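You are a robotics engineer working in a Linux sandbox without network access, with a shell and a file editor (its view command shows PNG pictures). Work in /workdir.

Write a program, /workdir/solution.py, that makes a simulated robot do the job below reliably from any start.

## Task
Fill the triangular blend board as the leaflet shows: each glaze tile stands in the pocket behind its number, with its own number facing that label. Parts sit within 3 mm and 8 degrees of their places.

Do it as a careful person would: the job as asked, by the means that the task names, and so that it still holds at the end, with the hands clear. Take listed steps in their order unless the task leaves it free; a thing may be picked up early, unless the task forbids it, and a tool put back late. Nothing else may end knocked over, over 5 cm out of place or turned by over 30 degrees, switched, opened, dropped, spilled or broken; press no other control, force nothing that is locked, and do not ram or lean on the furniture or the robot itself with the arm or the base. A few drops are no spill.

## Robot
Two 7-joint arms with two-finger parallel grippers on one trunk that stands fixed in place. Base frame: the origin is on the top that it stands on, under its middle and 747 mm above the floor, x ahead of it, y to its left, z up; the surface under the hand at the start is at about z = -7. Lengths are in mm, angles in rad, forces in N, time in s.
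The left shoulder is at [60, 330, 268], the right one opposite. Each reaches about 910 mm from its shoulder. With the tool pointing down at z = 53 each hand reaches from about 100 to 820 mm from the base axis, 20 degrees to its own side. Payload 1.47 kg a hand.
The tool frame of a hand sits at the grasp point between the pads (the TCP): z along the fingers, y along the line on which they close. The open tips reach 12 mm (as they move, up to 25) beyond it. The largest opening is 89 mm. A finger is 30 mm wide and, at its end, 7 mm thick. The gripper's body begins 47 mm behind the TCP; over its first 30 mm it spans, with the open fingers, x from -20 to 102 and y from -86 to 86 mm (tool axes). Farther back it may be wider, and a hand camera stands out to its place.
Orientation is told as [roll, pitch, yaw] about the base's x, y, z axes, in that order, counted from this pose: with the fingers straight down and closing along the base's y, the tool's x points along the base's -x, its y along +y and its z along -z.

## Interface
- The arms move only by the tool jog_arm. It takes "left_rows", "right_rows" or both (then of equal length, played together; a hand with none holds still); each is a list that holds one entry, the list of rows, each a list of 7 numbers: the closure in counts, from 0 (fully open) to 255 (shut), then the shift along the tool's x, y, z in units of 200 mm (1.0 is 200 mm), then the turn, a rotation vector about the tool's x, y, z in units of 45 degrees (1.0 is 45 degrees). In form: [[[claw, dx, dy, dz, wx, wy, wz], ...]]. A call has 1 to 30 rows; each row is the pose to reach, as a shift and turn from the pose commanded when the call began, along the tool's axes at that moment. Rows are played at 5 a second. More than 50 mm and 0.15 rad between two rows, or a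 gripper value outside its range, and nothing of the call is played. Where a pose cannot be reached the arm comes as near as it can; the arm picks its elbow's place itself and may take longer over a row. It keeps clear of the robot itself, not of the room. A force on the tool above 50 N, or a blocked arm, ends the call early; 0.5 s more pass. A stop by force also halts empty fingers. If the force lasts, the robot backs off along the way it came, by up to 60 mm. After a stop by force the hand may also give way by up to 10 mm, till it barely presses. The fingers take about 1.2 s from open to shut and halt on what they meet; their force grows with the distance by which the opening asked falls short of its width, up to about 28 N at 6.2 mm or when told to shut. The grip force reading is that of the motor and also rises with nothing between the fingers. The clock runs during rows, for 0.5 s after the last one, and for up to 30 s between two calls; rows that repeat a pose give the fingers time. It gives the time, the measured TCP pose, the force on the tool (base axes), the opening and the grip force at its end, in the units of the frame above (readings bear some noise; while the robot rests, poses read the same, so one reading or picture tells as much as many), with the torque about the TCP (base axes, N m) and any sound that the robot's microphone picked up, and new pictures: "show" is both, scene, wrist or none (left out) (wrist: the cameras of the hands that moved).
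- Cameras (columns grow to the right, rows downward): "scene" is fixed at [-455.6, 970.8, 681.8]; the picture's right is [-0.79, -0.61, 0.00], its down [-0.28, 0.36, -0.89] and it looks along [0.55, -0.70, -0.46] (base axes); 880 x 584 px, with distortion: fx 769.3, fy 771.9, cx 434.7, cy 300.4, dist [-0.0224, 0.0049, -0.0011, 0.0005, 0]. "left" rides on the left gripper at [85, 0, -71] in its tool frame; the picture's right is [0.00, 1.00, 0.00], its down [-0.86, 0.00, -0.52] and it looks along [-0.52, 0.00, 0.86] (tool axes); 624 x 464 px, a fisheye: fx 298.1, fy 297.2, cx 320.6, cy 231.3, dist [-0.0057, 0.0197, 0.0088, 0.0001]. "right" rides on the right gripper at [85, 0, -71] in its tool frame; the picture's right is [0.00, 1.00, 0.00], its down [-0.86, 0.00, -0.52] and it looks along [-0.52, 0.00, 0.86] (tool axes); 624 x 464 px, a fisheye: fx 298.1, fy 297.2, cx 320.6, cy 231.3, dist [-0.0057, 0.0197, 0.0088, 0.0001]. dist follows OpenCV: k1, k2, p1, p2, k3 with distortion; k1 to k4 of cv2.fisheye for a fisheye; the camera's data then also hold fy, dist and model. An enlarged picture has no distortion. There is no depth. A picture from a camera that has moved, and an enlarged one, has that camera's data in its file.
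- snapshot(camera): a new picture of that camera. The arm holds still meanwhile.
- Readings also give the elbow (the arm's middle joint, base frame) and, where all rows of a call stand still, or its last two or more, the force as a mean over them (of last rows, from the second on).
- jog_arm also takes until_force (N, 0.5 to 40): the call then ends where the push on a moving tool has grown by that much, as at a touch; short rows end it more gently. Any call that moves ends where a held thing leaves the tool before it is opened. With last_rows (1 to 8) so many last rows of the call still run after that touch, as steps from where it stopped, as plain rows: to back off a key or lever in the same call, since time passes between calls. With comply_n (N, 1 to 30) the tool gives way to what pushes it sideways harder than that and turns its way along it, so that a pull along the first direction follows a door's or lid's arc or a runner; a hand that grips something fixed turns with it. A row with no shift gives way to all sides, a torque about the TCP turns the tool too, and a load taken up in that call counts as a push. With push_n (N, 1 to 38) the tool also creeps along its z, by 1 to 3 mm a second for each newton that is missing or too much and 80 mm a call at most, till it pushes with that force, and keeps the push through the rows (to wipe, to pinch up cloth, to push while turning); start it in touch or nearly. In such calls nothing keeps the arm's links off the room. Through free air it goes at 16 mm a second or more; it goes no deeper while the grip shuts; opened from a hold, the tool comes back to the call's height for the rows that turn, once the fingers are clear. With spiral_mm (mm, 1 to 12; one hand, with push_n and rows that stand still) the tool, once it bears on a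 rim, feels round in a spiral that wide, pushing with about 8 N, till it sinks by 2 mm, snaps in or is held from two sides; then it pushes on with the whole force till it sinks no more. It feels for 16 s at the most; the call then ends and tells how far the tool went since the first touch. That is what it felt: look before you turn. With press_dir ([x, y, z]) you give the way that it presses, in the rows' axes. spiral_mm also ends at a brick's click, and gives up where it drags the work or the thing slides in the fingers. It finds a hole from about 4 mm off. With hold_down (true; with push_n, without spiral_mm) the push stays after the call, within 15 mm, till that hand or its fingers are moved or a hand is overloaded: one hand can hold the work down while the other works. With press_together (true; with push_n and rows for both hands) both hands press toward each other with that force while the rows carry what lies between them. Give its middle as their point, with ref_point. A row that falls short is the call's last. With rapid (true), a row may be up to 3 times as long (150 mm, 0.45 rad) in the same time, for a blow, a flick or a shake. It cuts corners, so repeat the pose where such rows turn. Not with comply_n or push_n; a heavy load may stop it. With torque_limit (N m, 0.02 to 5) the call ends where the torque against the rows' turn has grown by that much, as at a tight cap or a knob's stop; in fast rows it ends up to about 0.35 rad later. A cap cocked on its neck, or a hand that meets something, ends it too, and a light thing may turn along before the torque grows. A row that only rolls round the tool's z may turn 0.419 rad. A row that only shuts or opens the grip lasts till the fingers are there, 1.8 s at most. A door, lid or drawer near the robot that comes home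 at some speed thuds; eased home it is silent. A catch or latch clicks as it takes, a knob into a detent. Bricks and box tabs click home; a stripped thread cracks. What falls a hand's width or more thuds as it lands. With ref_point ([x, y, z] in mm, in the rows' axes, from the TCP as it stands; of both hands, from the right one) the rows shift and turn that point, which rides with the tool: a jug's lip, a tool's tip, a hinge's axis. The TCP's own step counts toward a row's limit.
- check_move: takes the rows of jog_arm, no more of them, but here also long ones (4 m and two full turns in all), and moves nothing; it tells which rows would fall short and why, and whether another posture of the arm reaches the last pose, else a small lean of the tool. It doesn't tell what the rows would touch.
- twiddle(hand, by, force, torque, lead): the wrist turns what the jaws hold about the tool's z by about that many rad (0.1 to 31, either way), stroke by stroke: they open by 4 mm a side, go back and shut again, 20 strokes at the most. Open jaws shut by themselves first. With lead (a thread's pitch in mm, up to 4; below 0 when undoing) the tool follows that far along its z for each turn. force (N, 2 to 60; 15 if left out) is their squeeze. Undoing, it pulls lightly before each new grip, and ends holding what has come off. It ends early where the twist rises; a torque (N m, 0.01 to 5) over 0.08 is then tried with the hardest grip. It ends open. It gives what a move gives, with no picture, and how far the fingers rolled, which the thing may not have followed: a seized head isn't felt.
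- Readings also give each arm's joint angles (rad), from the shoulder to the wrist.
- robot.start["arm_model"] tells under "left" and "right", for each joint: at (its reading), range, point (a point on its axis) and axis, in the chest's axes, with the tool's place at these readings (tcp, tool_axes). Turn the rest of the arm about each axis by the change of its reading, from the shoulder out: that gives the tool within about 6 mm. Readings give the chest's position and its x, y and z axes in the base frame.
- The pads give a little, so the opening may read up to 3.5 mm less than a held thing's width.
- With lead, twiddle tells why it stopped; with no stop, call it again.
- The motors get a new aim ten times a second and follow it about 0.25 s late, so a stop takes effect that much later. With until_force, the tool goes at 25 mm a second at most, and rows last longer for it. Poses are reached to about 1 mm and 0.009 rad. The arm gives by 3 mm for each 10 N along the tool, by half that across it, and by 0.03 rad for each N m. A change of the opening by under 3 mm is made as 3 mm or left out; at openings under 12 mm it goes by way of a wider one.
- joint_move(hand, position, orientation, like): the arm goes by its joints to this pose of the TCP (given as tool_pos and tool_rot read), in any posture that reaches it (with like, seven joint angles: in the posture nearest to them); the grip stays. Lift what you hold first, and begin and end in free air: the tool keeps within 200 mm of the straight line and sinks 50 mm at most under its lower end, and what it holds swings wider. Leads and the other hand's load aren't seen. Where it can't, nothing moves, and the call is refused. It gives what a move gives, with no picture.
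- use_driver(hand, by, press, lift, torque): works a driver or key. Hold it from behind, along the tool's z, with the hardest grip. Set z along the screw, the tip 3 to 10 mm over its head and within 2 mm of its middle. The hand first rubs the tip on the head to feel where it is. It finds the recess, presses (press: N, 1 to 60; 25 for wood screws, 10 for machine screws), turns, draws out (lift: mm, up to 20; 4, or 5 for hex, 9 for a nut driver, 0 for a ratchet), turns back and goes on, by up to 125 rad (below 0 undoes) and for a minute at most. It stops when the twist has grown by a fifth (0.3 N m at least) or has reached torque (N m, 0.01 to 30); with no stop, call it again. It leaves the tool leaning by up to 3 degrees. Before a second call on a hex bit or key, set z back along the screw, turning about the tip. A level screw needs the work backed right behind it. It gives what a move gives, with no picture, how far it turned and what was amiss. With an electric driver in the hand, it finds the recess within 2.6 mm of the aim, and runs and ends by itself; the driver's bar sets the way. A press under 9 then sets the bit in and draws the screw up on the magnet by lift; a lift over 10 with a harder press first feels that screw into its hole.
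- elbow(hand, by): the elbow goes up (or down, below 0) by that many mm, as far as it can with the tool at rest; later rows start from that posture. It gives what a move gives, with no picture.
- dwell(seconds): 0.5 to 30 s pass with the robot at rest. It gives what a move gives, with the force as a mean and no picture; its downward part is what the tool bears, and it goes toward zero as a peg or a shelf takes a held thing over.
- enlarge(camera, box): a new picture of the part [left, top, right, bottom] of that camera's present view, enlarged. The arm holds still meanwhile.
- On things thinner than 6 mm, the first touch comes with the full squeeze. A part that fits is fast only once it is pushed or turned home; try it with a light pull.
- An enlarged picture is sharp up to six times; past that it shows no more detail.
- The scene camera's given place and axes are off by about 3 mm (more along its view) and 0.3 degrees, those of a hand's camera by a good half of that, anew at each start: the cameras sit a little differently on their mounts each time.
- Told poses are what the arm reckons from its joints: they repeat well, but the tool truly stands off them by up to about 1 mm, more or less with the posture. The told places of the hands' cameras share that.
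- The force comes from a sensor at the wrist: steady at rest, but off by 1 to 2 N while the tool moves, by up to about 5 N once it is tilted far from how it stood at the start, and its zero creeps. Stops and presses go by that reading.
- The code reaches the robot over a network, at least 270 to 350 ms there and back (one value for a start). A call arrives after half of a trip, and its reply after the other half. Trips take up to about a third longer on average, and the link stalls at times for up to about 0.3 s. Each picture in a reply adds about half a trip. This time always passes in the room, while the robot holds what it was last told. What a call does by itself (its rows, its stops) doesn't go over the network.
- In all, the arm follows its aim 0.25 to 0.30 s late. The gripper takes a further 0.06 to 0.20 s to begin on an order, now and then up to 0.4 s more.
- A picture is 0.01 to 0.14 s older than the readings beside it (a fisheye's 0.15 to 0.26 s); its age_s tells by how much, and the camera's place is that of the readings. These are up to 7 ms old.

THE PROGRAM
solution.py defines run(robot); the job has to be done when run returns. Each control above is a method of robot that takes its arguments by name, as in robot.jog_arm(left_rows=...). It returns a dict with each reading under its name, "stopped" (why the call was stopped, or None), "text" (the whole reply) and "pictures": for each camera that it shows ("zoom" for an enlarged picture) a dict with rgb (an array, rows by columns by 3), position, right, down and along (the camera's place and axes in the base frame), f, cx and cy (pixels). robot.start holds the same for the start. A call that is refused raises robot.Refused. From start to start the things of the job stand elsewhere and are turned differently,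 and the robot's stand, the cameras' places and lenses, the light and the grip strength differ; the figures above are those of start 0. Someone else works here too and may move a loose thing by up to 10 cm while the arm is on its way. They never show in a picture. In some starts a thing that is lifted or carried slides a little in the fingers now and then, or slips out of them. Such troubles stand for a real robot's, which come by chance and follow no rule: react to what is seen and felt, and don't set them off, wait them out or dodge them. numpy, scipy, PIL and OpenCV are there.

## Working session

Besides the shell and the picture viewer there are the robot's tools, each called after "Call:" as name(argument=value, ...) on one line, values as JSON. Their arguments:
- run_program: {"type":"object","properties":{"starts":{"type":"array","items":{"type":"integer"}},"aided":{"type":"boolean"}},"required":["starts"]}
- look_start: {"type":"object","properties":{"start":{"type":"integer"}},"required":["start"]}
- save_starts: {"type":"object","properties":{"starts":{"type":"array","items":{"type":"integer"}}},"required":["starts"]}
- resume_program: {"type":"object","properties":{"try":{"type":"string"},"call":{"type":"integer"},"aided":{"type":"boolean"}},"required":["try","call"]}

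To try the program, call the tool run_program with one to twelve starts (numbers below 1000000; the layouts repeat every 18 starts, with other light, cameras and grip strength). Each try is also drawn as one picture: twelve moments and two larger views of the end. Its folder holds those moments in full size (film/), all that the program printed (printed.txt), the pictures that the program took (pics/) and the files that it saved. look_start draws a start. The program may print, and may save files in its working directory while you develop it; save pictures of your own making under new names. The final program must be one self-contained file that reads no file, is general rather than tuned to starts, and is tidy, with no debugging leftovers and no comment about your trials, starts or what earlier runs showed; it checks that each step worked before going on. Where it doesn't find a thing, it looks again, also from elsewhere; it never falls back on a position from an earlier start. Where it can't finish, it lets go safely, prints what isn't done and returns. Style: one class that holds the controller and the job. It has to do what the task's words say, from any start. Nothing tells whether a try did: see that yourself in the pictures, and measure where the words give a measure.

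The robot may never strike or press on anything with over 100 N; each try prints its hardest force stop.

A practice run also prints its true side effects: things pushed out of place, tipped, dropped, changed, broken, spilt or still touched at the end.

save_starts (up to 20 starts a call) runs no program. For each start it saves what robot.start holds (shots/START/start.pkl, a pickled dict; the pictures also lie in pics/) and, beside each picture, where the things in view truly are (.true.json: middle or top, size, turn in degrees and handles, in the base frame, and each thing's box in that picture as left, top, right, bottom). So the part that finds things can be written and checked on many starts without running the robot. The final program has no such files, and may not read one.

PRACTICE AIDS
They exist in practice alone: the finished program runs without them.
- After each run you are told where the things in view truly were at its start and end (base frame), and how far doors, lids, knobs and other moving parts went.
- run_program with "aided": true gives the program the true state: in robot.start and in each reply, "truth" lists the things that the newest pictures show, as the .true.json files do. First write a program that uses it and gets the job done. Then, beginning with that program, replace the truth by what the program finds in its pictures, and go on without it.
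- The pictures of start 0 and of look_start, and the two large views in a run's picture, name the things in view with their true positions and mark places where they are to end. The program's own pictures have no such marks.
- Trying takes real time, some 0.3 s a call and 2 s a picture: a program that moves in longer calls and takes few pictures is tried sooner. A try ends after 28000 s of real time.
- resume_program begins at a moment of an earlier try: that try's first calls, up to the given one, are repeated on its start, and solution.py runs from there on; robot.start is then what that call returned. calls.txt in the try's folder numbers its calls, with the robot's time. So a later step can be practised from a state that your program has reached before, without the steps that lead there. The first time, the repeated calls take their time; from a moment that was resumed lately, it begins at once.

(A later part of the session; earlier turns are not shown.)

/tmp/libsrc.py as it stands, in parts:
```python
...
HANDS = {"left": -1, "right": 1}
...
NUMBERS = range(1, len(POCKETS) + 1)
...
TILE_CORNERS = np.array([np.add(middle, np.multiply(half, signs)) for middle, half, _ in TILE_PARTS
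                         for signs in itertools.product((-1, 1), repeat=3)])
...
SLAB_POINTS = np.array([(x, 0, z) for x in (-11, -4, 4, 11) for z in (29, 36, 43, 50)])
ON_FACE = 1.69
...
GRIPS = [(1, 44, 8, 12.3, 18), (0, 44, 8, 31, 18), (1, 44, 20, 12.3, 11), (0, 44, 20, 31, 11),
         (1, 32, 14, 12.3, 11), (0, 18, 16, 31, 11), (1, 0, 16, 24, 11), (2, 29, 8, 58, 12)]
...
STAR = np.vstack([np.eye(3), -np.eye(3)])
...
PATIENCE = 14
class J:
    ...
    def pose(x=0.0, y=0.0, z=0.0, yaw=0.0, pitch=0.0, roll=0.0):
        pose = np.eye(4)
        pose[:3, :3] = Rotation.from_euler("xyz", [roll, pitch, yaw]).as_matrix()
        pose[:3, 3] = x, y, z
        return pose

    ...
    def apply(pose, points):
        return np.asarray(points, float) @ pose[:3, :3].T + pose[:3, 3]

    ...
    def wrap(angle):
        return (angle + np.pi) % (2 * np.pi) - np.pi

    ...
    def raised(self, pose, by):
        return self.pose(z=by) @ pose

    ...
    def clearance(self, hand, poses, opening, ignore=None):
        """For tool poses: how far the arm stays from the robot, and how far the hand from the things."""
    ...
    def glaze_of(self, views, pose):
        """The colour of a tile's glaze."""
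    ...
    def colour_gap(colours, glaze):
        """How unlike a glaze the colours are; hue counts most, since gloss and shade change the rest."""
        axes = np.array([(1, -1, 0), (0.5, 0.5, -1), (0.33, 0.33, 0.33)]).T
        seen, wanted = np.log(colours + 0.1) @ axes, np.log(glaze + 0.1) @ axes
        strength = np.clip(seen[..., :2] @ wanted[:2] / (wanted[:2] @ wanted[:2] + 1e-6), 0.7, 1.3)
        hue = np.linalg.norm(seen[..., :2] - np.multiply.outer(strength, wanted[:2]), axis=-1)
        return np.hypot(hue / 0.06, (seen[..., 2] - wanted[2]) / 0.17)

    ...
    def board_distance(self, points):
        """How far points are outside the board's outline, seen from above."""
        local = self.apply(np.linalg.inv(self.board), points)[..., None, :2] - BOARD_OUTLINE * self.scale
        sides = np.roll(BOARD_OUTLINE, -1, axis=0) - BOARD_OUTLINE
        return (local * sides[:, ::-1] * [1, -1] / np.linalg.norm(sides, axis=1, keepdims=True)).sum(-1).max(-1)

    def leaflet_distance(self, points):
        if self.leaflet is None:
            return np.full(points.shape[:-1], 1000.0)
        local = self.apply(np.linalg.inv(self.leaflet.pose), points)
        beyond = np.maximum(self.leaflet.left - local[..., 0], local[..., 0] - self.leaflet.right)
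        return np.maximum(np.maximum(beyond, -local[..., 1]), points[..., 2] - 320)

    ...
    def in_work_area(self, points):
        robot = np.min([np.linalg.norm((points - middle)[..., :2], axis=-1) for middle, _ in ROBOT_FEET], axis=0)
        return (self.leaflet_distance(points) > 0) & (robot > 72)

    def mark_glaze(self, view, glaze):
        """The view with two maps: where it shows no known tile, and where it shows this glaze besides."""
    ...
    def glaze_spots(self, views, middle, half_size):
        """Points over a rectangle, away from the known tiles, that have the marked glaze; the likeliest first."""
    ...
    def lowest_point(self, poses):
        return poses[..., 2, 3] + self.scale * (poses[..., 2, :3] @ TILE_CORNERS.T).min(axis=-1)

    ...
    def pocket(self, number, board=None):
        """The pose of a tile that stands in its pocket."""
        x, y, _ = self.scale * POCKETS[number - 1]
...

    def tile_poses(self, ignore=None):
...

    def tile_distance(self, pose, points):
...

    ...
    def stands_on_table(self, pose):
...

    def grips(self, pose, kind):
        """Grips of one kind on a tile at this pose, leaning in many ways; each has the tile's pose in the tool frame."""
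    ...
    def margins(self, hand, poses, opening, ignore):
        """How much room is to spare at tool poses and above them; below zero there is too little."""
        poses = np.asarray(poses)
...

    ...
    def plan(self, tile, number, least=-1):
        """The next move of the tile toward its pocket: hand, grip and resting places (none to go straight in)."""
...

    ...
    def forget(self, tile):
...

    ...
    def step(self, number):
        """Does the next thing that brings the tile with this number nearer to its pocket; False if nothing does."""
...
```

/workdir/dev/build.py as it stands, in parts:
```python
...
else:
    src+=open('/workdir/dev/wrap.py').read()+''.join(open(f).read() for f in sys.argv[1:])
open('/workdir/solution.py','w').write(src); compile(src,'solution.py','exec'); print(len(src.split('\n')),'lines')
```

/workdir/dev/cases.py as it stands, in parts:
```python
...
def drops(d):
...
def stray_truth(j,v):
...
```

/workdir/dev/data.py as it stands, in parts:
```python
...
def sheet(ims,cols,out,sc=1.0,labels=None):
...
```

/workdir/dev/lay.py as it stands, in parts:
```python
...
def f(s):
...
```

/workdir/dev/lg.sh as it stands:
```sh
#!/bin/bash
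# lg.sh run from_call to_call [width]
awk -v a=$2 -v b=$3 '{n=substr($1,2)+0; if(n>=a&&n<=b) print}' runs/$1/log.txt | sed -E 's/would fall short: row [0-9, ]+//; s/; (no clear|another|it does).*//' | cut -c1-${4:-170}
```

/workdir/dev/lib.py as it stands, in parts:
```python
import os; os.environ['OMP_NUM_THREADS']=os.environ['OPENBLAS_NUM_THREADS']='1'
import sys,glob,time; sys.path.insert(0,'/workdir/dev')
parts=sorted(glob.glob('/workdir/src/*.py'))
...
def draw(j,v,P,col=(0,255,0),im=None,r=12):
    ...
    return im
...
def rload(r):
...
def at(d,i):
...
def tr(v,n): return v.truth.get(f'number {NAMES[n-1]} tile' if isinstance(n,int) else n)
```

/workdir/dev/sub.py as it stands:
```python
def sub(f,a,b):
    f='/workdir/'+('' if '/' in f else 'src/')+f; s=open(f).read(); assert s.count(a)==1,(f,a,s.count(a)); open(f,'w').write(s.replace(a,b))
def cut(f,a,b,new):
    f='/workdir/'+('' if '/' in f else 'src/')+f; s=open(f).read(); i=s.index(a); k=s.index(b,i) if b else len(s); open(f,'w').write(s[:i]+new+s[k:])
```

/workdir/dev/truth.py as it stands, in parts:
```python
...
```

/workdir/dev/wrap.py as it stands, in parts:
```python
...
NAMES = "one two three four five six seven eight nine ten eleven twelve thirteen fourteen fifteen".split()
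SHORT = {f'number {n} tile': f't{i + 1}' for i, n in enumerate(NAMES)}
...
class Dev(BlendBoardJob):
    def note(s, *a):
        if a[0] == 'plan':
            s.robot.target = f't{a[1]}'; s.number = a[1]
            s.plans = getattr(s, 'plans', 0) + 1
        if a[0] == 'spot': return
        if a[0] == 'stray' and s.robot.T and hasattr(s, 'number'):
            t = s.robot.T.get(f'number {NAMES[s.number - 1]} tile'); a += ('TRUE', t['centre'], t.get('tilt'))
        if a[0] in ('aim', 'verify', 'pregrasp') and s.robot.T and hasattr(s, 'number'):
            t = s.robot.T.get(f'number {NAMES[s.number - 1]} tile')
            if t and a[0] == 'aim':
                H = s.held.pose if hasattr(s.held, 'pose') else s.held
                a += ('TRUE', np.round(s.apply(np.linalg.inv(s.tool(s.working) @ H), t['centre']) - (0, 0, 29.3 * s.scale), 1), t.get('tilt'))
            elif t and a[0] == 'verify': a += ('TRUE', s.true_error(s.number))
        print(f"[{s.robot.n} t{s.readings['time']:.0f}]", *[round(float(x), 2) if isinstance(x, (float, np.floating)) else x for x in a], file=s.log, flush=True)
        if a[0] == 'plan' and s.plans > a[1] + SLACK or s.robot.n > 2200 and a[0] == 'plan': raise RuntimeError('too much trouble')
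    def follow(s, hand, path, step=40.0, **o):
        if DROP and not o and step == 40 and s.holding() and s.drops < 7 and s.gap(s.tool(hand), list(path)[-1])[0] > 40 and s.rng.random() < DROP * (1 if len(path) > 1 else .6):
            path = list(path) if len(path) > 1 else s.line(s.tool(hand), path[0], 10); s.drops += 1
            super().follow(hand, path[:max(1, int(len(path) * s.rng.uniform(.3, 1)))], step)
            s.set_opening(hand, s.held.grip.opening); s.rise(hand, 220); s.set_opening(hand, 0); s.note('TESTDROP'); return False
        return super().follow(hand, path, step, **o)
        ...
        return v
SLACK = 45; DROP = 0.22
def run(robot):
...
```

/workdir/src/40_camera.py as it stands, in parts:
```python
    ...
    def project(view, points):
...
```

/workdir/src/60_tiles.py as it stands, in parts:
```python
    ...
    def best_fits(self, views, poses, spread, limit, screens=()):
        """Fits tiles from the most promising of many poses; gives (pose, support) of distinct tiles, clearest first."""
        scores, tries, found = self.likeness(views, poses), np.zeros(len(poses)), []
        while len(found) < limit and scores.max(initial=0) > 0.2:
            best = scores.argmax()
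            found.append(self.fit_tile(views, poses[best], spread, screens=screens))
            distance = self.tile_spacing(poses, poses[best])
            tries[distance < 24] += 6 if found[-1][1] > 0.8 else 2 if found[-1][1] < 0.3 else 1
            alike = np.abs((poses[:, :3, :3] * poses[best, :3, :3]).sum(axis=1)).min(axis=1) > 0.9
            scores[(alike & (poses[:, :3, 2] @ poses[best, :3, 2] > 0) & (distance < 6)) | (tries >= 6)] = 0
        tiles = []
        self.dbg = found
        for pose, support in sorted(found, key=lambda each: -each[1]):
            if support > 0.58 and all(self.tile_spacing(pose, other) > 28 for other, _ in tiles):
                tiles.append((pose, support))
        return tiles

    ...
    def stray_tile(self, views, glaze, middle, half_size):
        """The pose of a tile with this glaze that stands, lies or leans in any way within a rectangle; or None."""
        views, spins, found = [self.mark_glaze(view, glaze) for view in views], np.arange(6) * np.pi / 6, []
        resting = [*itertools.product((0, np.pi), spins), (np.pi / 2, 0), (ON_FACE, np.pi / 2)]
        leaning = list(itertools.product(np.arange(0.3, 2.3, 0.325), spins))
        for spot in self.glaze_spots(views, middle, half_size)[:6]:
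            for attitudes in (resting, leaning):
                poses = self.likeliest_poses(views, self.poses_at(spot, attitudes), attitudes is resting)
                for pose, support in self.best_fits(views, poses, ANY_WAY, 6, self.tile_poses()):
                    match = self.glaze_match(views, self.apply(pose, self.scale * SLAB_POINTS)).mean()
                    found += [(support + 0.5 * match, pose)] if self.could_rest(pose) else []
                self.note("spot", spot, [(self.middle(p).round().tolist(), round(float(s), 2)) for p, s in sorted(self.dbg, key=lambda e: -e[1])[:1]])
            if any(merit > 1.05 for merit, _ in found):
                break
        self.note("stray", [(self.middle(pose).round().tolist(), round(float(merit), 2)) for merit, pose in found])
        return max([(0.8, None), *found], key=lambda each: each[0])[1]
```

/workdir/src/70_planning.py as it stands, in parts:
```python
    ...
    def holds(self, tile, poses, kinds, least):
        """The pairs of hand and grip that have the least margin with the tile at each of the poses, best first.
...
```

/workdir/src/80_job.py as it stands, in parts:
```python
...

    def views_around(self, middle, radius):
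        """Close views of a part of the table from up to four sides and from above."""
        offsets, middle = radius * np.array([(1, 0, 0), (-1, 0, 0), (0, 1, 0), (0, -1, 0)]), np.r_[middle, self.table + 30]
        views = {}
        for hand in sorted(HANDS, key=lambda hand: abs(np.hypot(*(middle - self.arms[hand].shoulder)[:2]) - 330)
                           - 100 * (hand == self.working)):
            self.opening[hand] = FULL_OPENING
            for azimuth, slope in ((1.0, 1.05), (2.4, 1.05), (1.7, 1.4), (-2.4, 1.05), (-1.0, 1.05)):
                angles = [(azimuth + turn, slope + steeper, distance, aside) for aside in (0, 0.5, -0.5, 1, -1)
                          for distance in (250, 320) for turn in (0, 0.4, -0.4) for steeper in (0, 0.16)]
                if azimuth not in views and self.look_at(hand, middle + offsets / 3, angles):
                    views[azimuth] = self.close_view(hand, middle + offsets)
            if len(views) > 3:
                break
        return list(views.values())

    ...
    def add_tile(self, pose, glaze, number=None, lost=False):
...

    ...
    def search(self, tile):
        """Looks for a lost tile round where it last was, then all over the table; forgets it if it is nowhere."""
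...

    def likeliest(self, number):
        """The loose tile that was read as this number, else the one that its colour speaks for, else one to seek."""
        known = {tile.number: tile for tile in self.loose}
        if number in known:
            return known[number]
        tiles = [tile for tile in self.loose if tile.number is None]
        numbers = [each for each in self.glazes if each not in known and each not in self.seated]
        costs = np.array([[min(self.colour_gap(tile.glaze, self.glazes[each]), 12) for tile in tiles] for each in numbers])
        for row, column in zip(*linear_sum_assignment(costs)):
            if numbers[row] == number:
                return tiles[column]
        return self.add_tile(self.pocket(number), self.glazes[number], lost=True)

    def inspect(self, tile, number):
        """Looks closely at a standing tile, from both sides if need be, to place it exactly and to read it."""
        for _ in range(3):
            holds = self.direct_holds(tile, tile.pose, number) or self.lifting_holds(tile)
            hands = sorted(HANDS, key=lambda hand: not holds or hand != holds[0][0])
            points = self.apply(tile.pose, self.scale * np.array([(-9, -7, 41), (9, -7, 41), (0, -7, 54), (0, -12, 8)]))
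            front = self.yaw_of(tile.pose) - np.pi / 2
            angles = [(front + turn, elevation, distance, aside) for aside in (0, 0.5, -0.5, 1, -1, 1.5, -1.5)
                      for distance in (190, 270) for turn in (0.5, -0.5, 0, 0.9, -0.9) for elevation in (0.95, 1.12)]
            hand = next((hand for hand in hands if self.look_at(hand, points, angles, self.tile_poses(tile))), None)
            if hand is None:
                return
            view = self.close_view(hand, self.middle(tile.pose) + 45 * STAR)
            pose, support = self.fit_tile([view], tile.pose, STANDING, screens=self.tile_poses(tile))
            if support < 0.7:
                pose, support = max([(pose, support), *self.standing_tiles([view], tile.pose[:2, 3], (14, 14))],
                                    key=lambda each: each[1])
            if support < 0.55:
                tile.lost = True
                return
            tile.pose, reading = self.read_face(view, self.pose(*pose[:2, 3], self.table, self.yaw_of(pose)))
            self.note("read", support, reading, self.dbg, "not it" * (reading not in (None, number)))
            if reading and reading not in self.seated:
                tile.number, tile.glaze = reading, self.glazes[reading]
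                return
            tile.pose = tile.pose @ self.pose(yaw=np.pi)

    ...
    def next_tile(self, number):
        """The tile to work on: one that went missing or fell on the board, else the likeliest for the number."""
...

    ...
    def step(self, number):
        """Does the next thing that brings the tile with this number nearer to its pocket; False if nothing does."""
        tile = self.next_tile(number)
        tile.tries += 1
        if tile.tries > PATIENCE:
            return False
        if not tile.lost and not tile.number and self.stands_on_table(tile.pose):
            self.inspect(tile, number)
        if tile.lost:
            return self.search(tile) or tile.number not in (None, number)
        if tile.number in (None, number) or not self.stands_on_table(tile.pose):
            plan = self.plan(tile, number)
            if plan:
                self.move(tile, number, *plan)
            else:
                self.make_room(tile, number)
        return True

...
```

```bash
cd /workdir/dev && cat > /tmp/e.py <<'EOF'
import sys; sys.path.insert(0,'/workdir/dev')
from sub import *
sub('60_tiles.py','support + 0.5 * match, pose','support + 0.25 * match, pose'); sub('60_tiles.py','merit > 1.05','merit > 0.92'); sub('60_tiles.py','(0.8, None)','(0.74, None)')
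sub('60_tiles.py','support > 0.58 and','support > 0.6 and')
cut('80_job.py','    def views_around','        for hand in sorted(HANDS, key=lambda hand: abs(np.hypot','''    def views_around(self, middle):
        """Close views of a part of the table from up to four sides and from above."""
        middle, views = np.r_[middle, self.table + 30], {}
''')
sub('80_job.py','middle + offsets / 3','middle + (50, 50, 0) * STAR'); sub('80_job.py','middle + offsets)','middle + (160, 160, 0) * STAR)')
s=open('/workdir/src/80_job.py').read()
import re
s=re.sub(r'(self\.views_around\([a-z.]+\[:2(, 3)?\]), \d+\)',r'\1)',s); open('/workdir/src/80_job.py','w').write(s)
cut('80_job.py','    def likeliest(','    def inspect','''    def likeliest(self, number):
        """The loose tile that was read as this number, else the unread one that its colour speaks for; or None."""
        known = {tile.number: tile for tile in self.loose}
        tiles = [tile for tile in self.loose if tile.number is None and tile.tries < PATIENCE]
        if number in known or not tiles:
            return known.get(number)
        numbers = [number] + [each for each in NUMBERS if each not in (number, *known, *self.seated)]
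        costs = np.array([[min(self.colour_gap(tile.glaze, self.glazes[each]), 12) - 100 * (each == number)
                           for tile in tiles] for each in numbers])
        return tiles[linear_sum_assignment(costs)[1][0]]

''')
sub('80_job.py','''                tile.number, tile.glaze = reading, self.glazes[reading]
''','''                self.glazes[reading] = np.median([self.glazes[reading], tile.glaze, self.glaze_of([view], pose)], axis=0)
                tile.number, tile.glaze = reading, self.glazes[reading]
''')
cut('80_job.py','        tile = self.next_tile(number)\n','            plan = self.plan(tile, number)','''        tile = self.next_tile(number)
        if tile is None:
            return self.search(self.add_tile(self.pocket(number), self.glazes[number], lost=True))
        tile.tries += 1
        if tile.tries > PATIENCE:
            return False
        if not tile.lost and not tile.number and self.stands_on_table(tile.pose):
            self.inspect(tile, number)
        if tile.lost:
            self.search(tile)
        elif tile.number in (None, number) or not self.stands_on_table(tile.pose):
''')
EOF
python3 /tmp/e.py; grep -n "views_around" ../src/80_job.py | cut -c1-130; cat > /tmp/t.py <<'EOF'
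import sys; sys.path.insert(0,'/workdir/dev')
from cases import *
d=rload('017_start3'); j,v=at(d,95); t=[t for t in j.loose if t.pose[2,2]<.5][0]; print(t.pose, j.seated, j.board[:3,3])
for kind in GRIPS:
  for h in HANDS:
    G=j.grips(t.pose,kind)
    if G:
        P=np.array([t.pose@np.linalg.inv(g.held) for g in G]); r,th=j.clearance(h,P,G[0].opening,t); m=j.margins(h,P,G[0].opening,t)
        print(GRIPS.index(kind),h,[(g.name[1],round(float(g.lean),2),int(a),round(float(b),1),int(c)) for g,a,b,c in zip(G,r,th,m) if c>-6][::2])
EOF
python3 /tmp/t.py
```

```text
24:    def views_around(self, middle):
125:        self.update_tiles(self.views_around(tile.pose[:2, 3]), tile.pose[:2, 3], (170, 170))
130:                    self.update_tiles(self.views_around(spot[:2]), spot[:2], (70, 70))
277:            self.update_tiles(self.views_around(pocket[:2, 3]), pocket[:2, 3], (100, 100))
348:        views = self.views_around(self.board[:2, 3])
351:            views = self.views_around(self.board[:2, 3])
[[ -0.95   0.    -0.31 185.58]
 [ -0.31   0.14   0.94  84.11]
 [  0.05   0.99  -0.13   6.39]
 [  0.     0.     0.     1.  ]] {1, 2, 3, 5} [368.58  66.55  22.52]
1 left [(1, -0.45, 64, 3.6, 1), (1, -0.15, 73, 4.3, 2), (-1, 0.0, 19, 4.5, 3), (-1, 0.3, 7, 3.9, 1)]
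1 right [(1, -0.45, 64, 3.6, 1), (1, -0.15, 60, 4.3, 2), (1, 0.15, 33, 5.1, 4), (1, 0.45, 20, 6.0, 6), (-1, -0.3, 41, 5.5, 5), (-1, 0.0, 60, 4.5, 3), (-1, 0.3, 68, 3.9, 1), (-1, 0.6, 60, 1.8, -2), (-1, 0.9, 28, 0.3, -5)]
3 left [(1, -0.45, 63, 3.7, 1), (1, -0.15, 73, 4.5, 3), (-1, 0.0, 19, 4.0, 2), (-1, 0.3, 7, 4.9, 3)]
3 right [(1, -0.45, 63, 3.7, 1), (1, -0.15, 61, 4.5, 3), (1, 0.15, 32, 4.5, 3), (1, 0.45, 16, 5.2, 2), (-1, -0.3, 37, 4.9, 3), (-1, 0.0, 60, 4.0, 2), (-1, 0.3, 68, 4.9, 3), (-1, 0.6, 59, 2.7, 0), (-1, 0.9, 27, 1.3, -3)]
5 left [(1, 0.0, 65, 0.5, -4)]
5 right [(1, 0.0, 45, 0.5, -4), (1, 0.3, 28, 1.9, -2), (1, 0.6, 10, 3.4, 0), (-1, -0.45, 42, 2.6, 0), (-1, -0.15, 71, 1.2, -3)]
7 left [(1, -0.75, 20, 6.4, 6), (1, -0.45, 34, 6.5, 7), (1, 0.45, 19, 6.5, 7), (-1, -0.45, 58, 6.5, 7), (-1, 0.45, 29, 6.5, 7), (-1, 0.75, 5, 6.4, 1)]
7 right [(1, -0.75, 20, 6.4, 6), (1, -0.45, 34, 6.5, 7), (1, -0.15, 45, 6.0, 5), (1, 0.15, 67, 6.0, 5), (1, 0.45, 50, 6.5, 7), (1, 0.75, 42, 6.4, 6), (1, 1.05, 40, 1.6, -2), (-1, -0.3, 94, 6.4, 6), (-1, 0.0, 88, 5.5, 4), (-1, 0.3, 78, 6.4, 6), (-1, 0.6, 49, 6.6, 7), (-1, 0.9, 5, 6.1, 1)]
```

```bash
cd /workdir/dev && python3 -c "
from sub import *
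sub('70_planning.py','self.holds(tile, [self.raised(pose, 5)], GRIPS[:2], 7)','self.holds(tile, [pose], GRIPS[:2], 0)')"
cat > /tmp/t.py <<'EOF'
import sys; sys.path.insert(0,'/workdir/dev')
from cases import *
d=rload('017_start3'); j,v=at(d,95); t=[t for t in j.loose if t.pose[2,2]<.5][0]
for k in range(3):
    t0=time.time(); p=j.plan(t,4); print(p and (p[0],p[1].name,len(p[2]),p[2][0][:3,3],p[2][0][2,:3]),time.time()-t0)
    if not p or p[2][0][2,2]>.9: break
    t.pose=j.raised(p[2][0],j.table-j.lowest_point(p[2][0]))
    for h in HANDS:
        G=j.grips(t.pose,GRIPS[1]); P=np.array([t.pose@np.linalg.inv(g.held) for g in G]); r,th=j.clearance(h,P,G[0].opening,t); m=j.margins(h,P,G[0].opening,t)
        print(h,[(g.name[1],round(float(g.lean),2),int(a),round(float(b),1),int(c),round(float(np.linalg.inv(g.held)[2,2]),2)) for g,a,b,c in zip(G,r,th,m) if np.linalg.inv(g.held)[2,2]<-.3])
EOF
python3 /tmp/t.py
```

```text
('right', (1, -1, np.float64(0.0)), 98, array([149.25, -23.67,   6.24]), array([ 0.  ,  0.99, -0.12])) 0.8796517848968506
left [(1, 0.45, -100, 6.1, -104, -0.32), (1, 0.6, -100, 6.1, -104, -0.46), (1, 0.75, -100, 5.9, -104, -0.59), (1, 0.9, -100, 5.6, -104, -0.7), (1, 1.05, -100, 5.2, -104, -0.8), (-1, -1.05, -3, -28.8, -63, -0.8), (-1, -0.9, 6, -10.5, -27, -0.7), (-1, -0.75, 20, 5.9, 5, -0.59), (-1, -0.6, 41, 6.1, 6, -0.46), (-1, -0.45, 56, 6.1, 6, -0.32)]
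right [(1, 0.45, 47, 6.1, -104, -0.32), (1, 0.6, 24, 6.1, -104, -0.46), (1, 0.75, 12, 5.9, -104, -0.59), (1, 0.9, -100, 5.6, -104, -0.7), (1, 1.05, -100, 5.2, -104, -0.8), (-1, -1.05, -100, -28.8, -104, -0.8), (-1, -0.9, -100, -10.5, -104, -0.7), (-1, -0.75, 17, 5.9, -104, -0.59), (-1, -0.6, 42, 6.1, -104, -0.46), (-1, -0.45, 56, 6.1, -104, -0.32)]
('left', (1, -1, np.float64(-0.75)), 38, array([150.  ,  26.55,  -7.41]), array([0., 0., 1.])) 0.5224249362945557
```

```bash
cd /workdir/dev && cat lay.py; cat > t_mc.py <<'EOF'
from lay import *
from multiprocessing import Pool
def setup(seed):
    R=np.random.default_rng(seed); j,T=f(seed%18); j.note=lambda *a:None; j.working='left'
    n=int(R.integers(1,16)); tiles=list(j.loose); j.loose=[]; j.seated=set(range(1,n)); j.glazes={k:np.ones(3) for k in NUMBERS}
    for t in tiles[n:]: j.add_tile(t.pose,np.ones(3),t.number)
    a=tiles[n-1].pose[:3,3]; b=j.pocket(n)[:3,3]
    for _ in range(1000):
        c=a+(b-a)*(0 if R.random()<.6 else R.random())+R.normal(0,35,3)
        att=[j.pose(roll=ON_FACE),j.pose(pitch=np.pi/2),np.eye(4),j.pose(pitch=np.pi)][R.choice(4,p=[.42,.42,.13,.03])]
        p=j.pose(*c,R.uniform(0,6.28))@att@j.pose(z=-30); C=j.apply(p,j.scale*TILE_CORNERS); bd=j.board_distance(C)
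        if bd.min()<0<bd.max()+3: continue
        p=j.raised(p,(j.table if bd.min()>0 else j.board[2,3])-j.lowest_point(p)); C=j.apply(p,j.scale*np.vstack([TILE_CORNERS,SLAB_POINTS]))
        if j.in_work_area(C).all() and all(j.tile_distance(q,C).min()>.5 and j.tile_distance(p,j.apply(q,j.scale*TILE_CORNERS)).min()>.5 for q in j.tile_poses()): break
    return j,n,j.add_tile(p,np.ones(3),n)
def one(seed):
    j,n,t=setup(seed); p=t.pose; L=[]; t0=time.time()
    def move(tile,number,hand,grip,places):
        L.append(f"{tile.number}{hand[0]}{grip.name[0]}{'P' if not places else 'S' if places[0][2,2]>.9 else 'L'}")
        if places: tile.pose=j.raised(places[0],j.table-j.lowest_point(places[0]))
        else: j.forget(tile); j.seated.add(number)
    j.move=move
    for k in range(8):
        if n in j.seated or not j.step(n): break
    return n in j.seated,f"{seed} t{n} {j.middle(p).round()} {p[2,:3].round(1)} bd {j.board_distance(j.middle(p)):.0f} ld {j.leaflet_distance(j.middle(p)):.0f} {' '.join(L)} {time.time()-t0:.0f}s",len(L)
if __name__=='__main__':
    import collections; c=collections.Counter()
    with Pool(2) as P:
        for ok,l,k in P.imap(one,eval(sys.argv[1])):
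            c[ok,k]+=1
            if not ok or k>4: print(ok,l,flush=True)
    print(sorted(c.items()))
EOF
timeout 570 python3 t_mc.py "range(200)"
```

```text
import sys; sys.path.insert(0,'/workdir/dev')
from lib import *
from truth import truth
from multiprocessing import Pool
def f(s):
    T=truth(s)
    for p in glob.glob(f'/workdir/runs/*_start{s}/v/017.pkl'):
        for k,t in pickle.load(open(p,'rb'))['truth'].items(): T[NAMES.index(k.split()[1])+1 if k.startswith('number') else k]=t
    if 'blend board' not in T: return f'{s}: no board'
    j=J(Record(start=pickle.load(open(f'/workdir/shots/{s}/start.pkl','rb')))); b=T['blend board']; j.scale=k=b['size'][0]/361.8; j.table=b['foot_top_z'][0]
    j.board=j.pose(*b['centre'][:2],j.table+28.5*k,np.radians(b['yaw']))@j.pose(y=3.5*k)
    j.leaflet=Record(pose=j.board@j.pose(0,136.5*k+30,-28.5*k,roll=-.47),left=-250,right=250)
    return j,T
    for n in range(1,16):
        t=tiles.get(n)
        for _ in range(4 if t else 0):
            p=j.plan(t,n)
            if p is None: out+=f'{n}:NONE '; break
            h,g,pl=p; j.working=h; m=j.margins(h,[e@np.linalg.inv(g.held) for e in (t.pose,pl[0] if pl else j.pocket(n))],g.opening,t)
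            if pl or abs(g.lean)>.35 or m.min()<8: out+=f"{n}{'R' if pl else ''}:{h[0]}{g.name[0]}{g.lean:+.2f}({m[0]:.0f},{m[1]:.0f}) "
            if not pl: break
            t.pose=pl[0]
        if t: j.forget(t)
        j.seated.add(n)
    return out+f'{time.time()-t0:.0f}s'
multiprocessing.pool.RemoteTraceback: 
"""
Traceback (most recent call last):
  File "/workdir/dev/t_mc.py", line 17, in one
    j,n,t=setup(seed); p=t.pose; L=[]; t0=time.time()
          ~~~~~^^^^^^
  File "/workdir/dev/t_mc.py", line 7, in setup
    a=tiles[n-1].pose[:3,3]; b=j.pocket(n)[:3,3]
      ~~~~~^^^^^
IndexError: list index out of range
"""

The above exception was the direct cause of the following exception:

Traceback (most recent call last):
  File "/workdir/dev/t_mc.py", line 29, in <module>
    for ok,l,k in P.imap(one,eval(sys.argv[1])):
                  ~~~~~~^^^^^^^^^^^^^^^^^^^^^^^
IndexError: list index out of range
```

```bash
cd /workdir/dev && python3 -c "
from sub import *
sub('dev/t_mc.py','tiles=list(j.loose);','tiles=[Record(number=k,pose=j.pose(*T[k][\'centre\'][:2],j.table,np.radians(T[k][\'yaw\']))) for k in NUMBERS];')
"; timeout 570 python3 t_mc.py "range(200)"
```

```text
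False 94 t1 [453. 281.  13.] [-1.  0.  0.] bd 13 ld 100  5s
[((False, 0), 1), ((True, 1), 25), ((True, 2), 98), ((True, 3), 75), ((True, 4), 1)]
```

```bash
cd /workdir && python3 - <<'EOF'
import sys; sys.path.insert(0,'dev')
from sub import *
sub('dev/wrap.py','s.drops < 7 and','s.drops < 5 and s.number >= 5 and')
sub('dev/wrap.py','DROP = 0.22','DROP = 0.2')
sub('dev/wrap.py',"            t = s.robot.T.get(f'number {NAMES[s.number - 1]} tile'); a += ('TRUE', t['centre'], t.get('tilt'))","            a += ('TRUE', [(SHORT[k], t['centre'], t.get('tilt')) for k, t in s.robot.T.items() if k in SHORT and all(np.linalg.norm(s.middle(p) - t['centre']) > 10 for p in s.tile_poses())])")
sub('dev/wrap.py',"s.robot.n > 2200 and a[0] == 'plan'","s.robot.n > 1600 and a[0] in ('plan', 'SEARCH')")
EOF
python3 dev/build.py; cat > dev/ev.sh <<'EOF'
#!/bin/bash
# ev.sh run [lines] [width]
for r in runs/$1; do echo "== $r"; grep -E "TESTDROP|stray|ROOM|NOT DONE|UNSEAT|DOUBT|STOP|REFUSED|END|plan .* False|Error|MOVED" $r/log.txt | sed -E 's/\.0([],) ])/\1/g; s/([0-9])\.[0-9]+([] ])/\1\2/g; s/ +/ /g; s/ t[0-9]+\]/]/; s/jog_arm stopped in //; s/; the commanded pose is now the measured one//' | uniq | cut -c1-${3:-140} | head -${2:-60}; done
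EOF
chmod +x dev/ev.sh; cd dev; (timeout 1500 python3 t_mc.py "range(200,1000)" > /tmp/mc.txt 2>&1 &)
```

```text
1619 lines
```

Call:
run_program(starts=[0,5,9,13], aided=true)

```text
start 0: the program ran to its end; ended at 2176 s after 1020 calls; force stops 0; side effects: none; picture: runs/019_start0/film.png
truly, at the start (base frame, mm): number one tile middle [321.0, 283.0, 24.0], turned -89.0 degrees; number two tile middle [58.0, -190.0, 24.0], turned -64.0 degrees; number three tile middle [373.0, 230.0, 24.0], turned -72.0 degrees; number four tile middle [148.0, -166.0, 24.0], turned -55.0 degrees; number five tile middle [272.0, 361.0, 24.0], turned -67.0 degrees; number six tile middle [398.0, -157.0, 24.0], turned -109.0 degrees; number seven tile middle [240.0, 308.0, 24.0], turned 70.0 degrees; number eight tile middle [454.0, 270.0, 24.0], turned -118.0 degrees; number nine tile middle [459.0, 346.0, 23.0], turned -179.0 degrees; number ten tile middle [249.0, -212.0, 23.0], turned -75.0 degrees; number eleven tile middle [346.0, -254.0, 24.0], turned -56.0 degrees; number twelve tile middle [308.0, 458.0, 24.0], turned -92.0 degrees; number thirteen tile middle [242.0, 457.0, 24.0], turned -67.0 degrees; number fourteen tile middle [216.0, -307.0, 24.0], turned -84.0 degrees; number fifteen tile middle [336.0, -183.0, 24.0], turned -121.0 degrees; blend board middle [334.0, 49.0, 8.0], turned -96.0 degrees
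truly, at the end (base frame, mm): number one tile middle [445.0, 37.0, 47.0], turned -96.0 degrees; number two tile middle [395.0, 74.0, 47.0], turned -96.0 degrees; number three tile middle [388.0, 12.0, 47.0], turned -96.0 degrees; number four tile middle [345.0, 110.0, 47.0], turned -96.0 degrees; number five tile middle [338.0, 48.0, 47.0], turned -96.0 degrees; number six tile middle [331.0, -12.0, 47.0], turned -96.0 degrees; number seven tile middle [295.0, 145.0, 47.0], turned -97.0 degrees; number eight tile middle [288.0, 85.0, 47.0], turned -96.0 degrees; number nine tile middle [282.0, 25.0, 47.0], turned -96.0 degrees; number ten tile middle [274.0, -37.0, 47.0], turned -96.0 degrees; number eleven tile middle [245.0, 183.0, 48.0], turned -96.0 degrees; number twelve tile middle [237.0, 122.0, 47.0], turned -97.0 degrees; number thirteen tile middle [232.0, 61.0, 47.0], turned -96.0 degrees; number fourteen tile middle [224.0, 0.0, 47.0], turned -96.0 degrees; number fifteen tile middle [218.0, -61.0, 48.0], turned -96.0 degrees; blend board middle [334.0, 49.0, 8.0], turned -96.0 degrees
All tiles stand in their pockets.

start 5: the program ran to its end; ended at 1618 s after 849 calls; force stops 0; side effects: none; picture: runs/019_start5/film.png
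truly, at the start (base frame, mm): number one tile middle [276.0, 281.0, 29.0], turned 19.0 degrees; number two tile middle [186.0, -259.0, 29.0], turned 75.0 degrees; number three tile middle [354.0, 265.0, 29.0], turned -68.0 degrees; number four tile middle [108.0, -135.0, 29.0], turned -52.0 degrees; number five tile middle [319.0, 416.0, 30.0], turned -86.0 degrees; number six tile middle [397.0, -156.0, 30.0], turned -80.0 degrees; number seven tile middle [184.0, 283.0, 29.0], turned -90.0 degrees; number eight tile middle [433.0, 362.0, 29.0], turned 12.0 degrees; number nine tile middle [368.0, 333.0, 29.0], turned -92.0 degrees; number ten tile middle [317.0, -236.0, 29.0], turned -47.0 degrees; number eleven tile middle [522.0, -175.0, 30.0], turned -86.0 degrees; number twelve tile middle [150.0, 403.0, 29.0], turned -123.0 degrees; number thirteen tile middle [213.0, 429.0, 29.0], turned -116.0 degrees; number fourteen tile middle [252.0, -175.0, 29.0], turned 39.0 degrees; number fifteen tile middle [342.0, -150.0, 30.0], turned -105.0 degrees; leaflet middle [619.0, 139.0, 125.0], turned -91.0 degrees
truly, at the end (base frame, mm): number one tile middle [450.0, 71.0, 51.0], turned -86.0 degrees; number two tile middle [397.0, 97.0, 51.0], turned -86.0 degrees; number three tile middle [400.0, 40.0, 51.0], turned -86.0 degrees; number four tile middle [344.0, 123.0, 52.0], turned -86.0 degrees; number five tile middle [347.0, 65.0, 52.0], turned -86.0 degrees; number six tile middle [351.0, 7.0, 52.0], turned -86.0 degrees; number seven tile middle [291.0, 149.0, 51.0], turned -86.0 degrees; number eight tile middle [295.0, 91.0, 51.0], turned -86.0 degrees; number nine tile middle [299.0, 32.0, 51.0], turned -87.0 degrees; number ten tile middle [303.0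, -25.0, 51.0], turned -86.0 degrees; number eleven tile middle [238.0, 174.0, 52.0], turned -86.0 degrees; number twelve tile middle [242.0, 116.0, 51.0], turned -86.0 degrees; number thirteen tile middle [246.0, 58.0, 51.0], turned -86.0 degrees; number fourteen tile middle [250.0, 0.0, 52.0], turned -86.0 degrees; number fifteen tile middle [254.0, -58.0, 52.0], turned -87.0 degrees; blend board middle [344.0, 65.0, 14.0], turned -86.0 degrees
All tiles stand in their pockets.

start 9: the program ran to its end; ended at 1943 s after 958 calls; force stops 0; side effects: none; picture: runs/019_start9/film.png
truly, at the start (base frame, mm): number one tile middle [343.0, 280.0, 26.0], turned -99.0 degrees; number two tile middle [432.0, -308.0, 26.0], turned 176.0 degrees; number three tile middle [448.0, 261.0, 26.0], turned -84.0 degrees; number four tile middle [279.0, -175.0, 26.0], turned -104.0 degrees; number five tile middle [164.0, 366.0, 27.0], turned -72.0 degrees; number six tile middle [486.0, -109.0, 27.0], turned -84.0 degrees; number seven tile middle [119.0, 222.0, 26.0], turned -108.0 degrees; number eight tile middle [480.0, 325.0, 26.0], turned -52.0 degrees; number nine tile middle [241.0, 374.0, 26.0], turned -113.0 degrees; number ten tile middle [497.0, -232.0, 26.0], turned -122.0 degrees; number eleven tile middle [463.0, -162.0, 27.0], turned 168.0 degrees; number twelve tile middle [228.0, 423.0, 26.0], turned -83.0 degrees; number thirteen tile middle [245.0, 310.0, 26.0], turned -54.0 degrees; number fourteen tile middle [410.0, -198.0, 26.0], turned -99.0 degrees; number fifteen tile middle [378.0, -141.0, 27.0], turned -44.0 degrees; blend board middle [382.0, 68.0, 12.0], turned -84.0 degrees
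truly, at the end (base frame, mm): number one tile middle [481.0, 82.0, 47.0], turned -84.0 degrees; number two tile middle [429.0, 104.0, 47.0], turned -84.0 degrees; number three tile middle [436.0, 50.0, 47.0], turned -84.0 degrees; number four tile middle [378.0, 126.0, 47.0], turned -83.0 degrees; number five tile middle [385.0, 72.0, 47.0], turned -83.0 degrees; number six tile middle [391.0, 18.0, 47.0], turned -84.0 degrees; number seven tile middle [328.0, 149.0, 47.0], turned -84.0 degrees; number eight tile middle [334.0, 94.0, 47.0], turned -83.0 degrees; number nine tile middle [340.0, 39.0, 47.0], turned -84.0 degrees; number ten tile middle [346.0, -15.0, 47.0], turned -83.0 degrees; number eleven tile middle [276.0, 170.0, 48.0], turned -85.0 degrees; number twelve tile middle [283.0, 115.0, 47.0], turned -84.0 degrees; number thirteen tile middle [288.0, 61.0, 47.0], turned -83.0 degrees; number fourteen tile middle [294.0, 6.0, 47.0], turned -84.0 degrees; number fifteen tile middle [301.0, -48.0, 48.0], turned -83.0 degrees; blend board middle [381.0, 72.0, 12.0], turned -84.0 degrees
All tiles stand in their pockets.

start 13: the program ran to its end; ended at 1264 s after 660 calls; force stops 0; side effects: none; picture: runs/019_start13/film.png
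truly, at the start (base frame, mm): number one tile middle [293.0, -30.0, 21.0], turned -41.0 degrees; number two tile middle [38.0, -542.0, 21.0], turned -81.0 degrees; number three tile middle [380.0, -67.0, 21.0], turned -87.0 degrees; number four tile middle [208.0, -497.0, 21.0], turned 131.0 degrees; number five tile middle [143.0, 86.0, 21.0], turned -158.0 degrees; number six tile middle [382.0, -474.0, 21.0], turned -69.0 degrees; number eight tile middle [244.0, 11.0, 21.0], turned -85.0 degrees; number nine tile middle [377.0, 52.0, 20.0], turned -96.0 degrees; number ten tile middle [302.0, -551.0, 20.0], turned -108.0 degrees; number eleven tile middle [409.0, -553.0, 21.0], turned 27.0 degrees; number twelve tile middle [68.0, 123.0, 21.0], turned -60.0 degrees; number thirteen tile middle [209.0, 122.0, 21.0], turned -85.0 degrees; number fourteen tile middle [79.0, -482.0, 21.0], turned -131.0 degrees; number fifteen tile middle [338.0, -484.0, 21.0], turned -92.0 degrees; leaflet middle [574.0, -243.0, 136.0], turned -92.0 degrees; blend board middle [294.0, -256.0, 7.0], turned -92.0 degrees
truly, at the end (base frame, mm): number one tile middle [393.0, -260.0, 42.0], turned -92.0 degrees; number two tile middle [346.0, -231.0, 42.0], turned -92.0 degrees; number three tile middle [344.0, -287.0, 42.0], turned -92.0 degrees; number four tile middle [297.0, -201.0, 42.0], turned -91.0 degrees; number five tile middle [296.0, -257.0, 42.0], turned -92.0 degrees; number six tile middle [294.0, -312.0, 42.0], turned -92.0 degrees; number seven tile middle [250.0, -172.0, 42.0], turned -92.0 degrees; number eight tile middle [248.0, -228.0, 42.0], turned -92.0 degrees; number nine tile middle [247.0, -283.0, 41.0], turned -92.0 degrees; number ten tile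 middle [244.0, -338.0, 41.0], turned -92.0 degrees; number eleven tile middle [203.0, -144.0, 42.0], turned -92.0 degrees; number twelve tile middle [201.0, -199.0, 42.0], turned -92.0 degrees; number thirteen tile middle [199.0, -254.0, 42.0], turned -92.0 degrees; number fourteen tile middle [196.0, -309.0, 42.0], turned -92.0 degrees; number fifteen tile middle [195.0, -364.0, 42.0], turned -92.0 degrees; blend board middle [293.0, -257.0, 7.0], turned -92.0 degrees
All tiles stand in their pockets.
```

```bash
cd /workdir && cat /tmp/mc.txt; for r in runs/019*; do echo $r $(grep -c TESTDROP $r/log.txt); grep -E "stray \[\]|ROOM|NOT DONE|UNSEAT|DOUBT|STOP|REFUSED|END|Error|spiral|detour" $r/log.txt | cut -c1-130; done
```

```text
False 759 t12 [ 63. 423.   1.] [ 0.   1.  -0.1] bd 173 ld 427  6s
[((False, 0), 1), ((True, 1), 84), ((True, 2), 421), ((True, 3), 292), ((True, 4), 2)]
runs/019_start0 5
[181 t368] spiral [-0.95 -0.34  1.12] 0.02 [0.4, -4.3, 4.0]
[279 t580] stray [] TRUE [('t5', [318.0, 237.0, 3.0], 97)]
[339 t711] stray [] TRUE [('t5', [318.0, 237.0, 3.0], 97)]
[354 t773] detour right [ 148.38 -407.98  179.71]
[360 t784] stray [] TRUE [('t5', [318.0, 237.0, 3.0], 97)]
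[367 t816] detour right [148.38 252.02 179.71]
[380 t848] stray [] TRUE [('t5', [318.0, 237.0, 3.0], 97)]
[451 t1037] stray [] TRUE [('t5', [318.0, 237.0, 3.0], 97)]
[646 t1498] spiral [1.14 0.4  1.61] 0.02 [2.0, 4.0, 6.1]
[701 t1590] spiral [0.18 0.87 0.14] 0.01 [-0.3, 0.3, 0.6]
[792 t1736] spiral [ 1.    0.14 -1.01] 0.01 [0.3, 0.5, -1.8]
[822 t1804] spiral [-0.79 -1.16  1.12] 0.04 [0.0, -0.1, 0.5]
[923 t2004] detour left [ 208.93 -194.49  135.41]
[1020 t2176] END cpu 339.07 seated 15 BAD {}
runs/019_start13 3
[149 t295] spiral [ 1.22 -0.97  0.32] 0.02 [-3.5, 2.3, 5.6]
[177 t343] spiral [ 0.56 -0.15  1.24] 0.01 [0.4, -0.3, 0.5]
[225 t417] spiral [-0.6  -0.88  1.57] 0.01 [1.1, -0.1, 0.2]
[338 t654] spiral [-1.08 -1.33  1.01] 0.03 [0.6, 0.1, 0.4]
[365 t713] spiral [ 0.19 -1.14  0.5 ] 0.01 [-0.1, 1.0, 0.6]
[395 t766] spiral [-0.71 -0.    0.98] 0.0 [-0.6, 0.3, 0.8]
[427 t820] spiral [-1.41 -1.31  0.83] 0.01 [0.1, 1.1, 0.5]
[456 t872] spiral [ 0.88 -0.83  2.51] 0.03 [0.8, 0.4, 0.7]
[561 t1074] spiral [-2.66 -0.75  0.06] 0.0 [0.9, 0.7, 0.5]
[639 t1226] spiral [-1.24 -0.94  0.35] 0.0 [0.7, 0.7, 0.4]
[660 t1263] END cpu 59.01 seated 15 BAD {}
runs/019_start5 5
[133 t256] spiral [-0.32 -0.35 -0.26] 0.0 [-0.4, 0.5, 0.8]
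[156 t304] spiral [-2.76 -0.55  0.35] 0.01 [3.4, -5.2, 3.8]
[203 t386] spiral [-1.75 -0.34  1.23] 0.02 [2.8, 3.7, 5.9]
[212 t400] REFUSED joint_move it found no way there; nothing moved
[236 t454] spiral [-0.5  -1.44  0.97] 0.01 [1.0, -10.2, 9.0]
[242 t458] detour right [194.33 231.94 131.54]
[248 t464] detour right [194.33 231.94 131.54]
[255 t470] detour right [201.56 249.69 134.01]
[259 t478] detour right [201.56 249.69 134.01]
[266 t484] detour right [166.   195.02 196.61]
[270 t492] detour right [166.   195.02 196.61]
[775 t1479] STOP jog_arm stopped in row 1 (right hand): the held thing left the tool; the commanded pose is now the measured one [
[849 t1618] END cpu 105.68 seated 15 BAD {}
runs/019_start9 5
[166 t317] spiral [-0.16 -0.24  0.35] 0.0 [-0.5, 0.7, 0.4]
[191 t367] spiral [-4.   -1.14  0.92] 0.02 [5.1, 9.3, 5.1]
[349 t656] ROOM None [ 411.08 -197.95   -1.34]
[662 t1328] spiral [-0.66  0.21  0.32] 0.02 [-0.2, -0.9, 0.9]
[691 t1392] spiral [ 1.41 -2.06  1.79] 0.03 [2.5, -2.8, 7.2]
[723 t1451] spiral [ 0.12 -0.31  0.52] 0.01 [-0.5, -0.2, -0.1]
[763 t1502] STOP jog_arm stopped in row 3 (left hand): the held thing left the tool; the commanded pose is now the measured one [1
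[781 t1546] ROOM 13 [289.48  60.51  19.41]
[838 t1707] spiral [-0.24 -1.08  0.36] 0.01 [9.8, 7.6, 3.6]
[868 t1760] detour left [ 166.76 -130.43   54.67]
[907 t1851] spiral [ 0.13 -0.58  1.27] 0.03 [0.4, 0.1, 0.9]
[958 t1942] END cpu 173.88 seated 15 BAD {}
```

```bash
cd /workdir/dev && timeout 570 python3 t_drop.py 019_start0 019_start5 019_start9 019_start13 | sed -E 's/019_start/s/; s/ +/ /g' | cut -c1-150; ./lg.sh 019_start0 260 280 2>/dev/null; cd ..; dev/lg.sh 019_start0 260 268
```

```text
s0 42 t5 [286. 129. 33.] 97 rank[0] True true [(0.84, 0.82, 1.14, 1)] wrong [] false [] 9s
s0 47 t5 [318. 237. 3.] 97 rank[0] None true [] wrong [(0.31, 0.74, 0.67, 1)] false [(0.61, 0.02, 0.81, 0), (0.94, 0.0, 0.84, 0)] 45s
s0 114 t5 [307. 24. 32.] 100 rank[0] True true [(0.81, 0.74, 1.01, 1)] wrong [(0.5, 0.72, 1.04, 0)] false [] 9s
s0 154 t13 [283. 475. 3.] 97 rank[0] True true [(0.8, 0.65, 1.1, 1)] wrong [(0.46, 0.65, 0.84, 1)] false [(0.3, 0.61, 0.86, 0)] 9s
s0 161 t13 [409. 221. 3.] 97 rank[0] True true [(0.8, 0.87, 1.12, 1)] wrong [(0.69, 0.85, 1.22, 0)] false [(0.45, 0.9, 0.9, 0)] 9s
s5 52 t7 [234. 140. 38.] 95 rank[0] True true [(0.9, 0.72, 1.05, 1)] wrong [] false [] 9s
s5 57 t7 [232. -14. 45.] 91 rank[0] True true [(0.83, 0.66, 1.05, 1)] wrong [] false [] 14s
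s5 75 t9 [368. 332. 29.] 0 rank[0] True true [(0.92, 0.83, 1.21, 1)] wrong [] false [] 9s
s5 87 t10 [306. -54. 58.] 0 rank[0] True true [(0.88, 0.88, 1.21, 1)] wrong [] false [] 14s
s5 92 t10 [305. -55. 58.] 0 rank[0] True true [(0.91, 0.88, 1.21, 1)] wrong [] false [(0.44, 0.77, 0.76, 0)] 14s
s5 127 t15 [ 385. -109. 16.] 91 rank[0] True true [(0.75, 0.8, 1.0, 1)] wrong [(0.46, 0.78, 0.86, 0)] false [] 9s
s9 52 t7 [186. 207. 13.] 91 rank[0] True true [(0.91, 0.85, 1.12, 1)] wrong [] false [] 8s
s9 57 t7 [ 375. -184. 13.] 91 rank[0] True true [(0.79, 0.78, 0.97, 1)] wrong [(0.55, 0.77, 1.09, 1)] false [(0.22, 0.64, 0.74, 0), (0.31, 0.77, 0.76,
s9 66 t7 [164. 20. 13.] 91 rank[0] True true [(0.78, 0.79, 1.0, 1)] wrong [(0.43, 0.78, 0.82, 1)] false [] 9s
s9 84 t9 [214. 337. 13.] 91 rank[0] True true [(0.71, 0.84, 1.07, 1)] wrong [(0.56, 0.77, 0.82, 1)] false [] 9s
s9 89 t9 [173. -64. 13.] 91 rank[0] True true [(0.81, 0.92, 1.02, 1)] wrong [] false [] 9s
s9 122 t14 [216. 50. 7.] 97 rank[0] False true [(0.75, 0.62, 1.05, 1)] wrong [(0.65, 0.65, 1.17, 0)] false [(0.78, 0.53, 0.71, 0), (0.78, 0.56, 0.68, 
s13 52 t7 [334. -37. 21.] 0 rank[0] True true [(0.9, 0.83, 1.25, 1)] wrong [] false [] 9s
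s13 59 t7 [335. -36. 21.] 0 rank[0] True true [(0.87, 0.83, 1.27, 1)] wrong [] false [] 9s
s13 108 t15 [ 241. -472. 2.] 97 rank[0] True true [(0.76, 0.89, 1.16, 1)] wrong [(0.49, 0.86, 1.18, 0)] false [] 9s
[266 t555]   view 47 views_around left
```

```bash
cd /workdir/dev && cat > t_map.py <<'EOF'
from cases import *
ims=[]
for a in sys.argv[1:]:
    r,i=a.split(':'); d=rload(r); idx=[x for x in drops(d) if x[0]==int(i)][0]
    j,v=at(d,idx[-1]); n,lost=stray_truth(j,v); c=np.array(tr(v,n)['centre']); g=lost.glaze; V=[j.mark_glaze(d.views[i],g) for i in idx]
    S=j.glaze_spots(V,lost.pose[:2,3],(170,170))[:6]; print(g,c,lost.pose[:2,3],S.round().tolist())
    for w in (V[0],V[2]):
        k=int(w.focal[0]*.55)
        for im in (draw(j,w,S,(255,0,0),r=40),(255*np.dstack([w.marked]*3)).astype(np.uint8)): ims.append(cv2.resize(cv2.getRectSubPix(im,(k,k),tuple(j.project(w,c))),(260,260)))
sheet(ims,4,'/tmp/a.png')
EOF
python3 t_map.py 019_start0:47 019_start9:122
```

```text
[0.42 0.43 0.42] [318. 237.   3.] [356.86 204.6 ] [[302.0, 215.0, 5.0], [457.0, 320.0, -0.0], [232.0, 280.0, -0.0], [187.0, 225.0, 20.0], [187.0, 185.0, 20.0], [497.0, 65.0, 25.0]]
[0.8  0.66 0.33] [216.  50.   7.] [155.46  48.04] [[220.0, 53.0, 8.0], [320.0, -97.0, 3.0], [245.0, 193.0, 33.0], [275.0, 138.0, 33.0], [275.0, 88.0, 38.0], [320.0, 63.0, 38.0]]
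```

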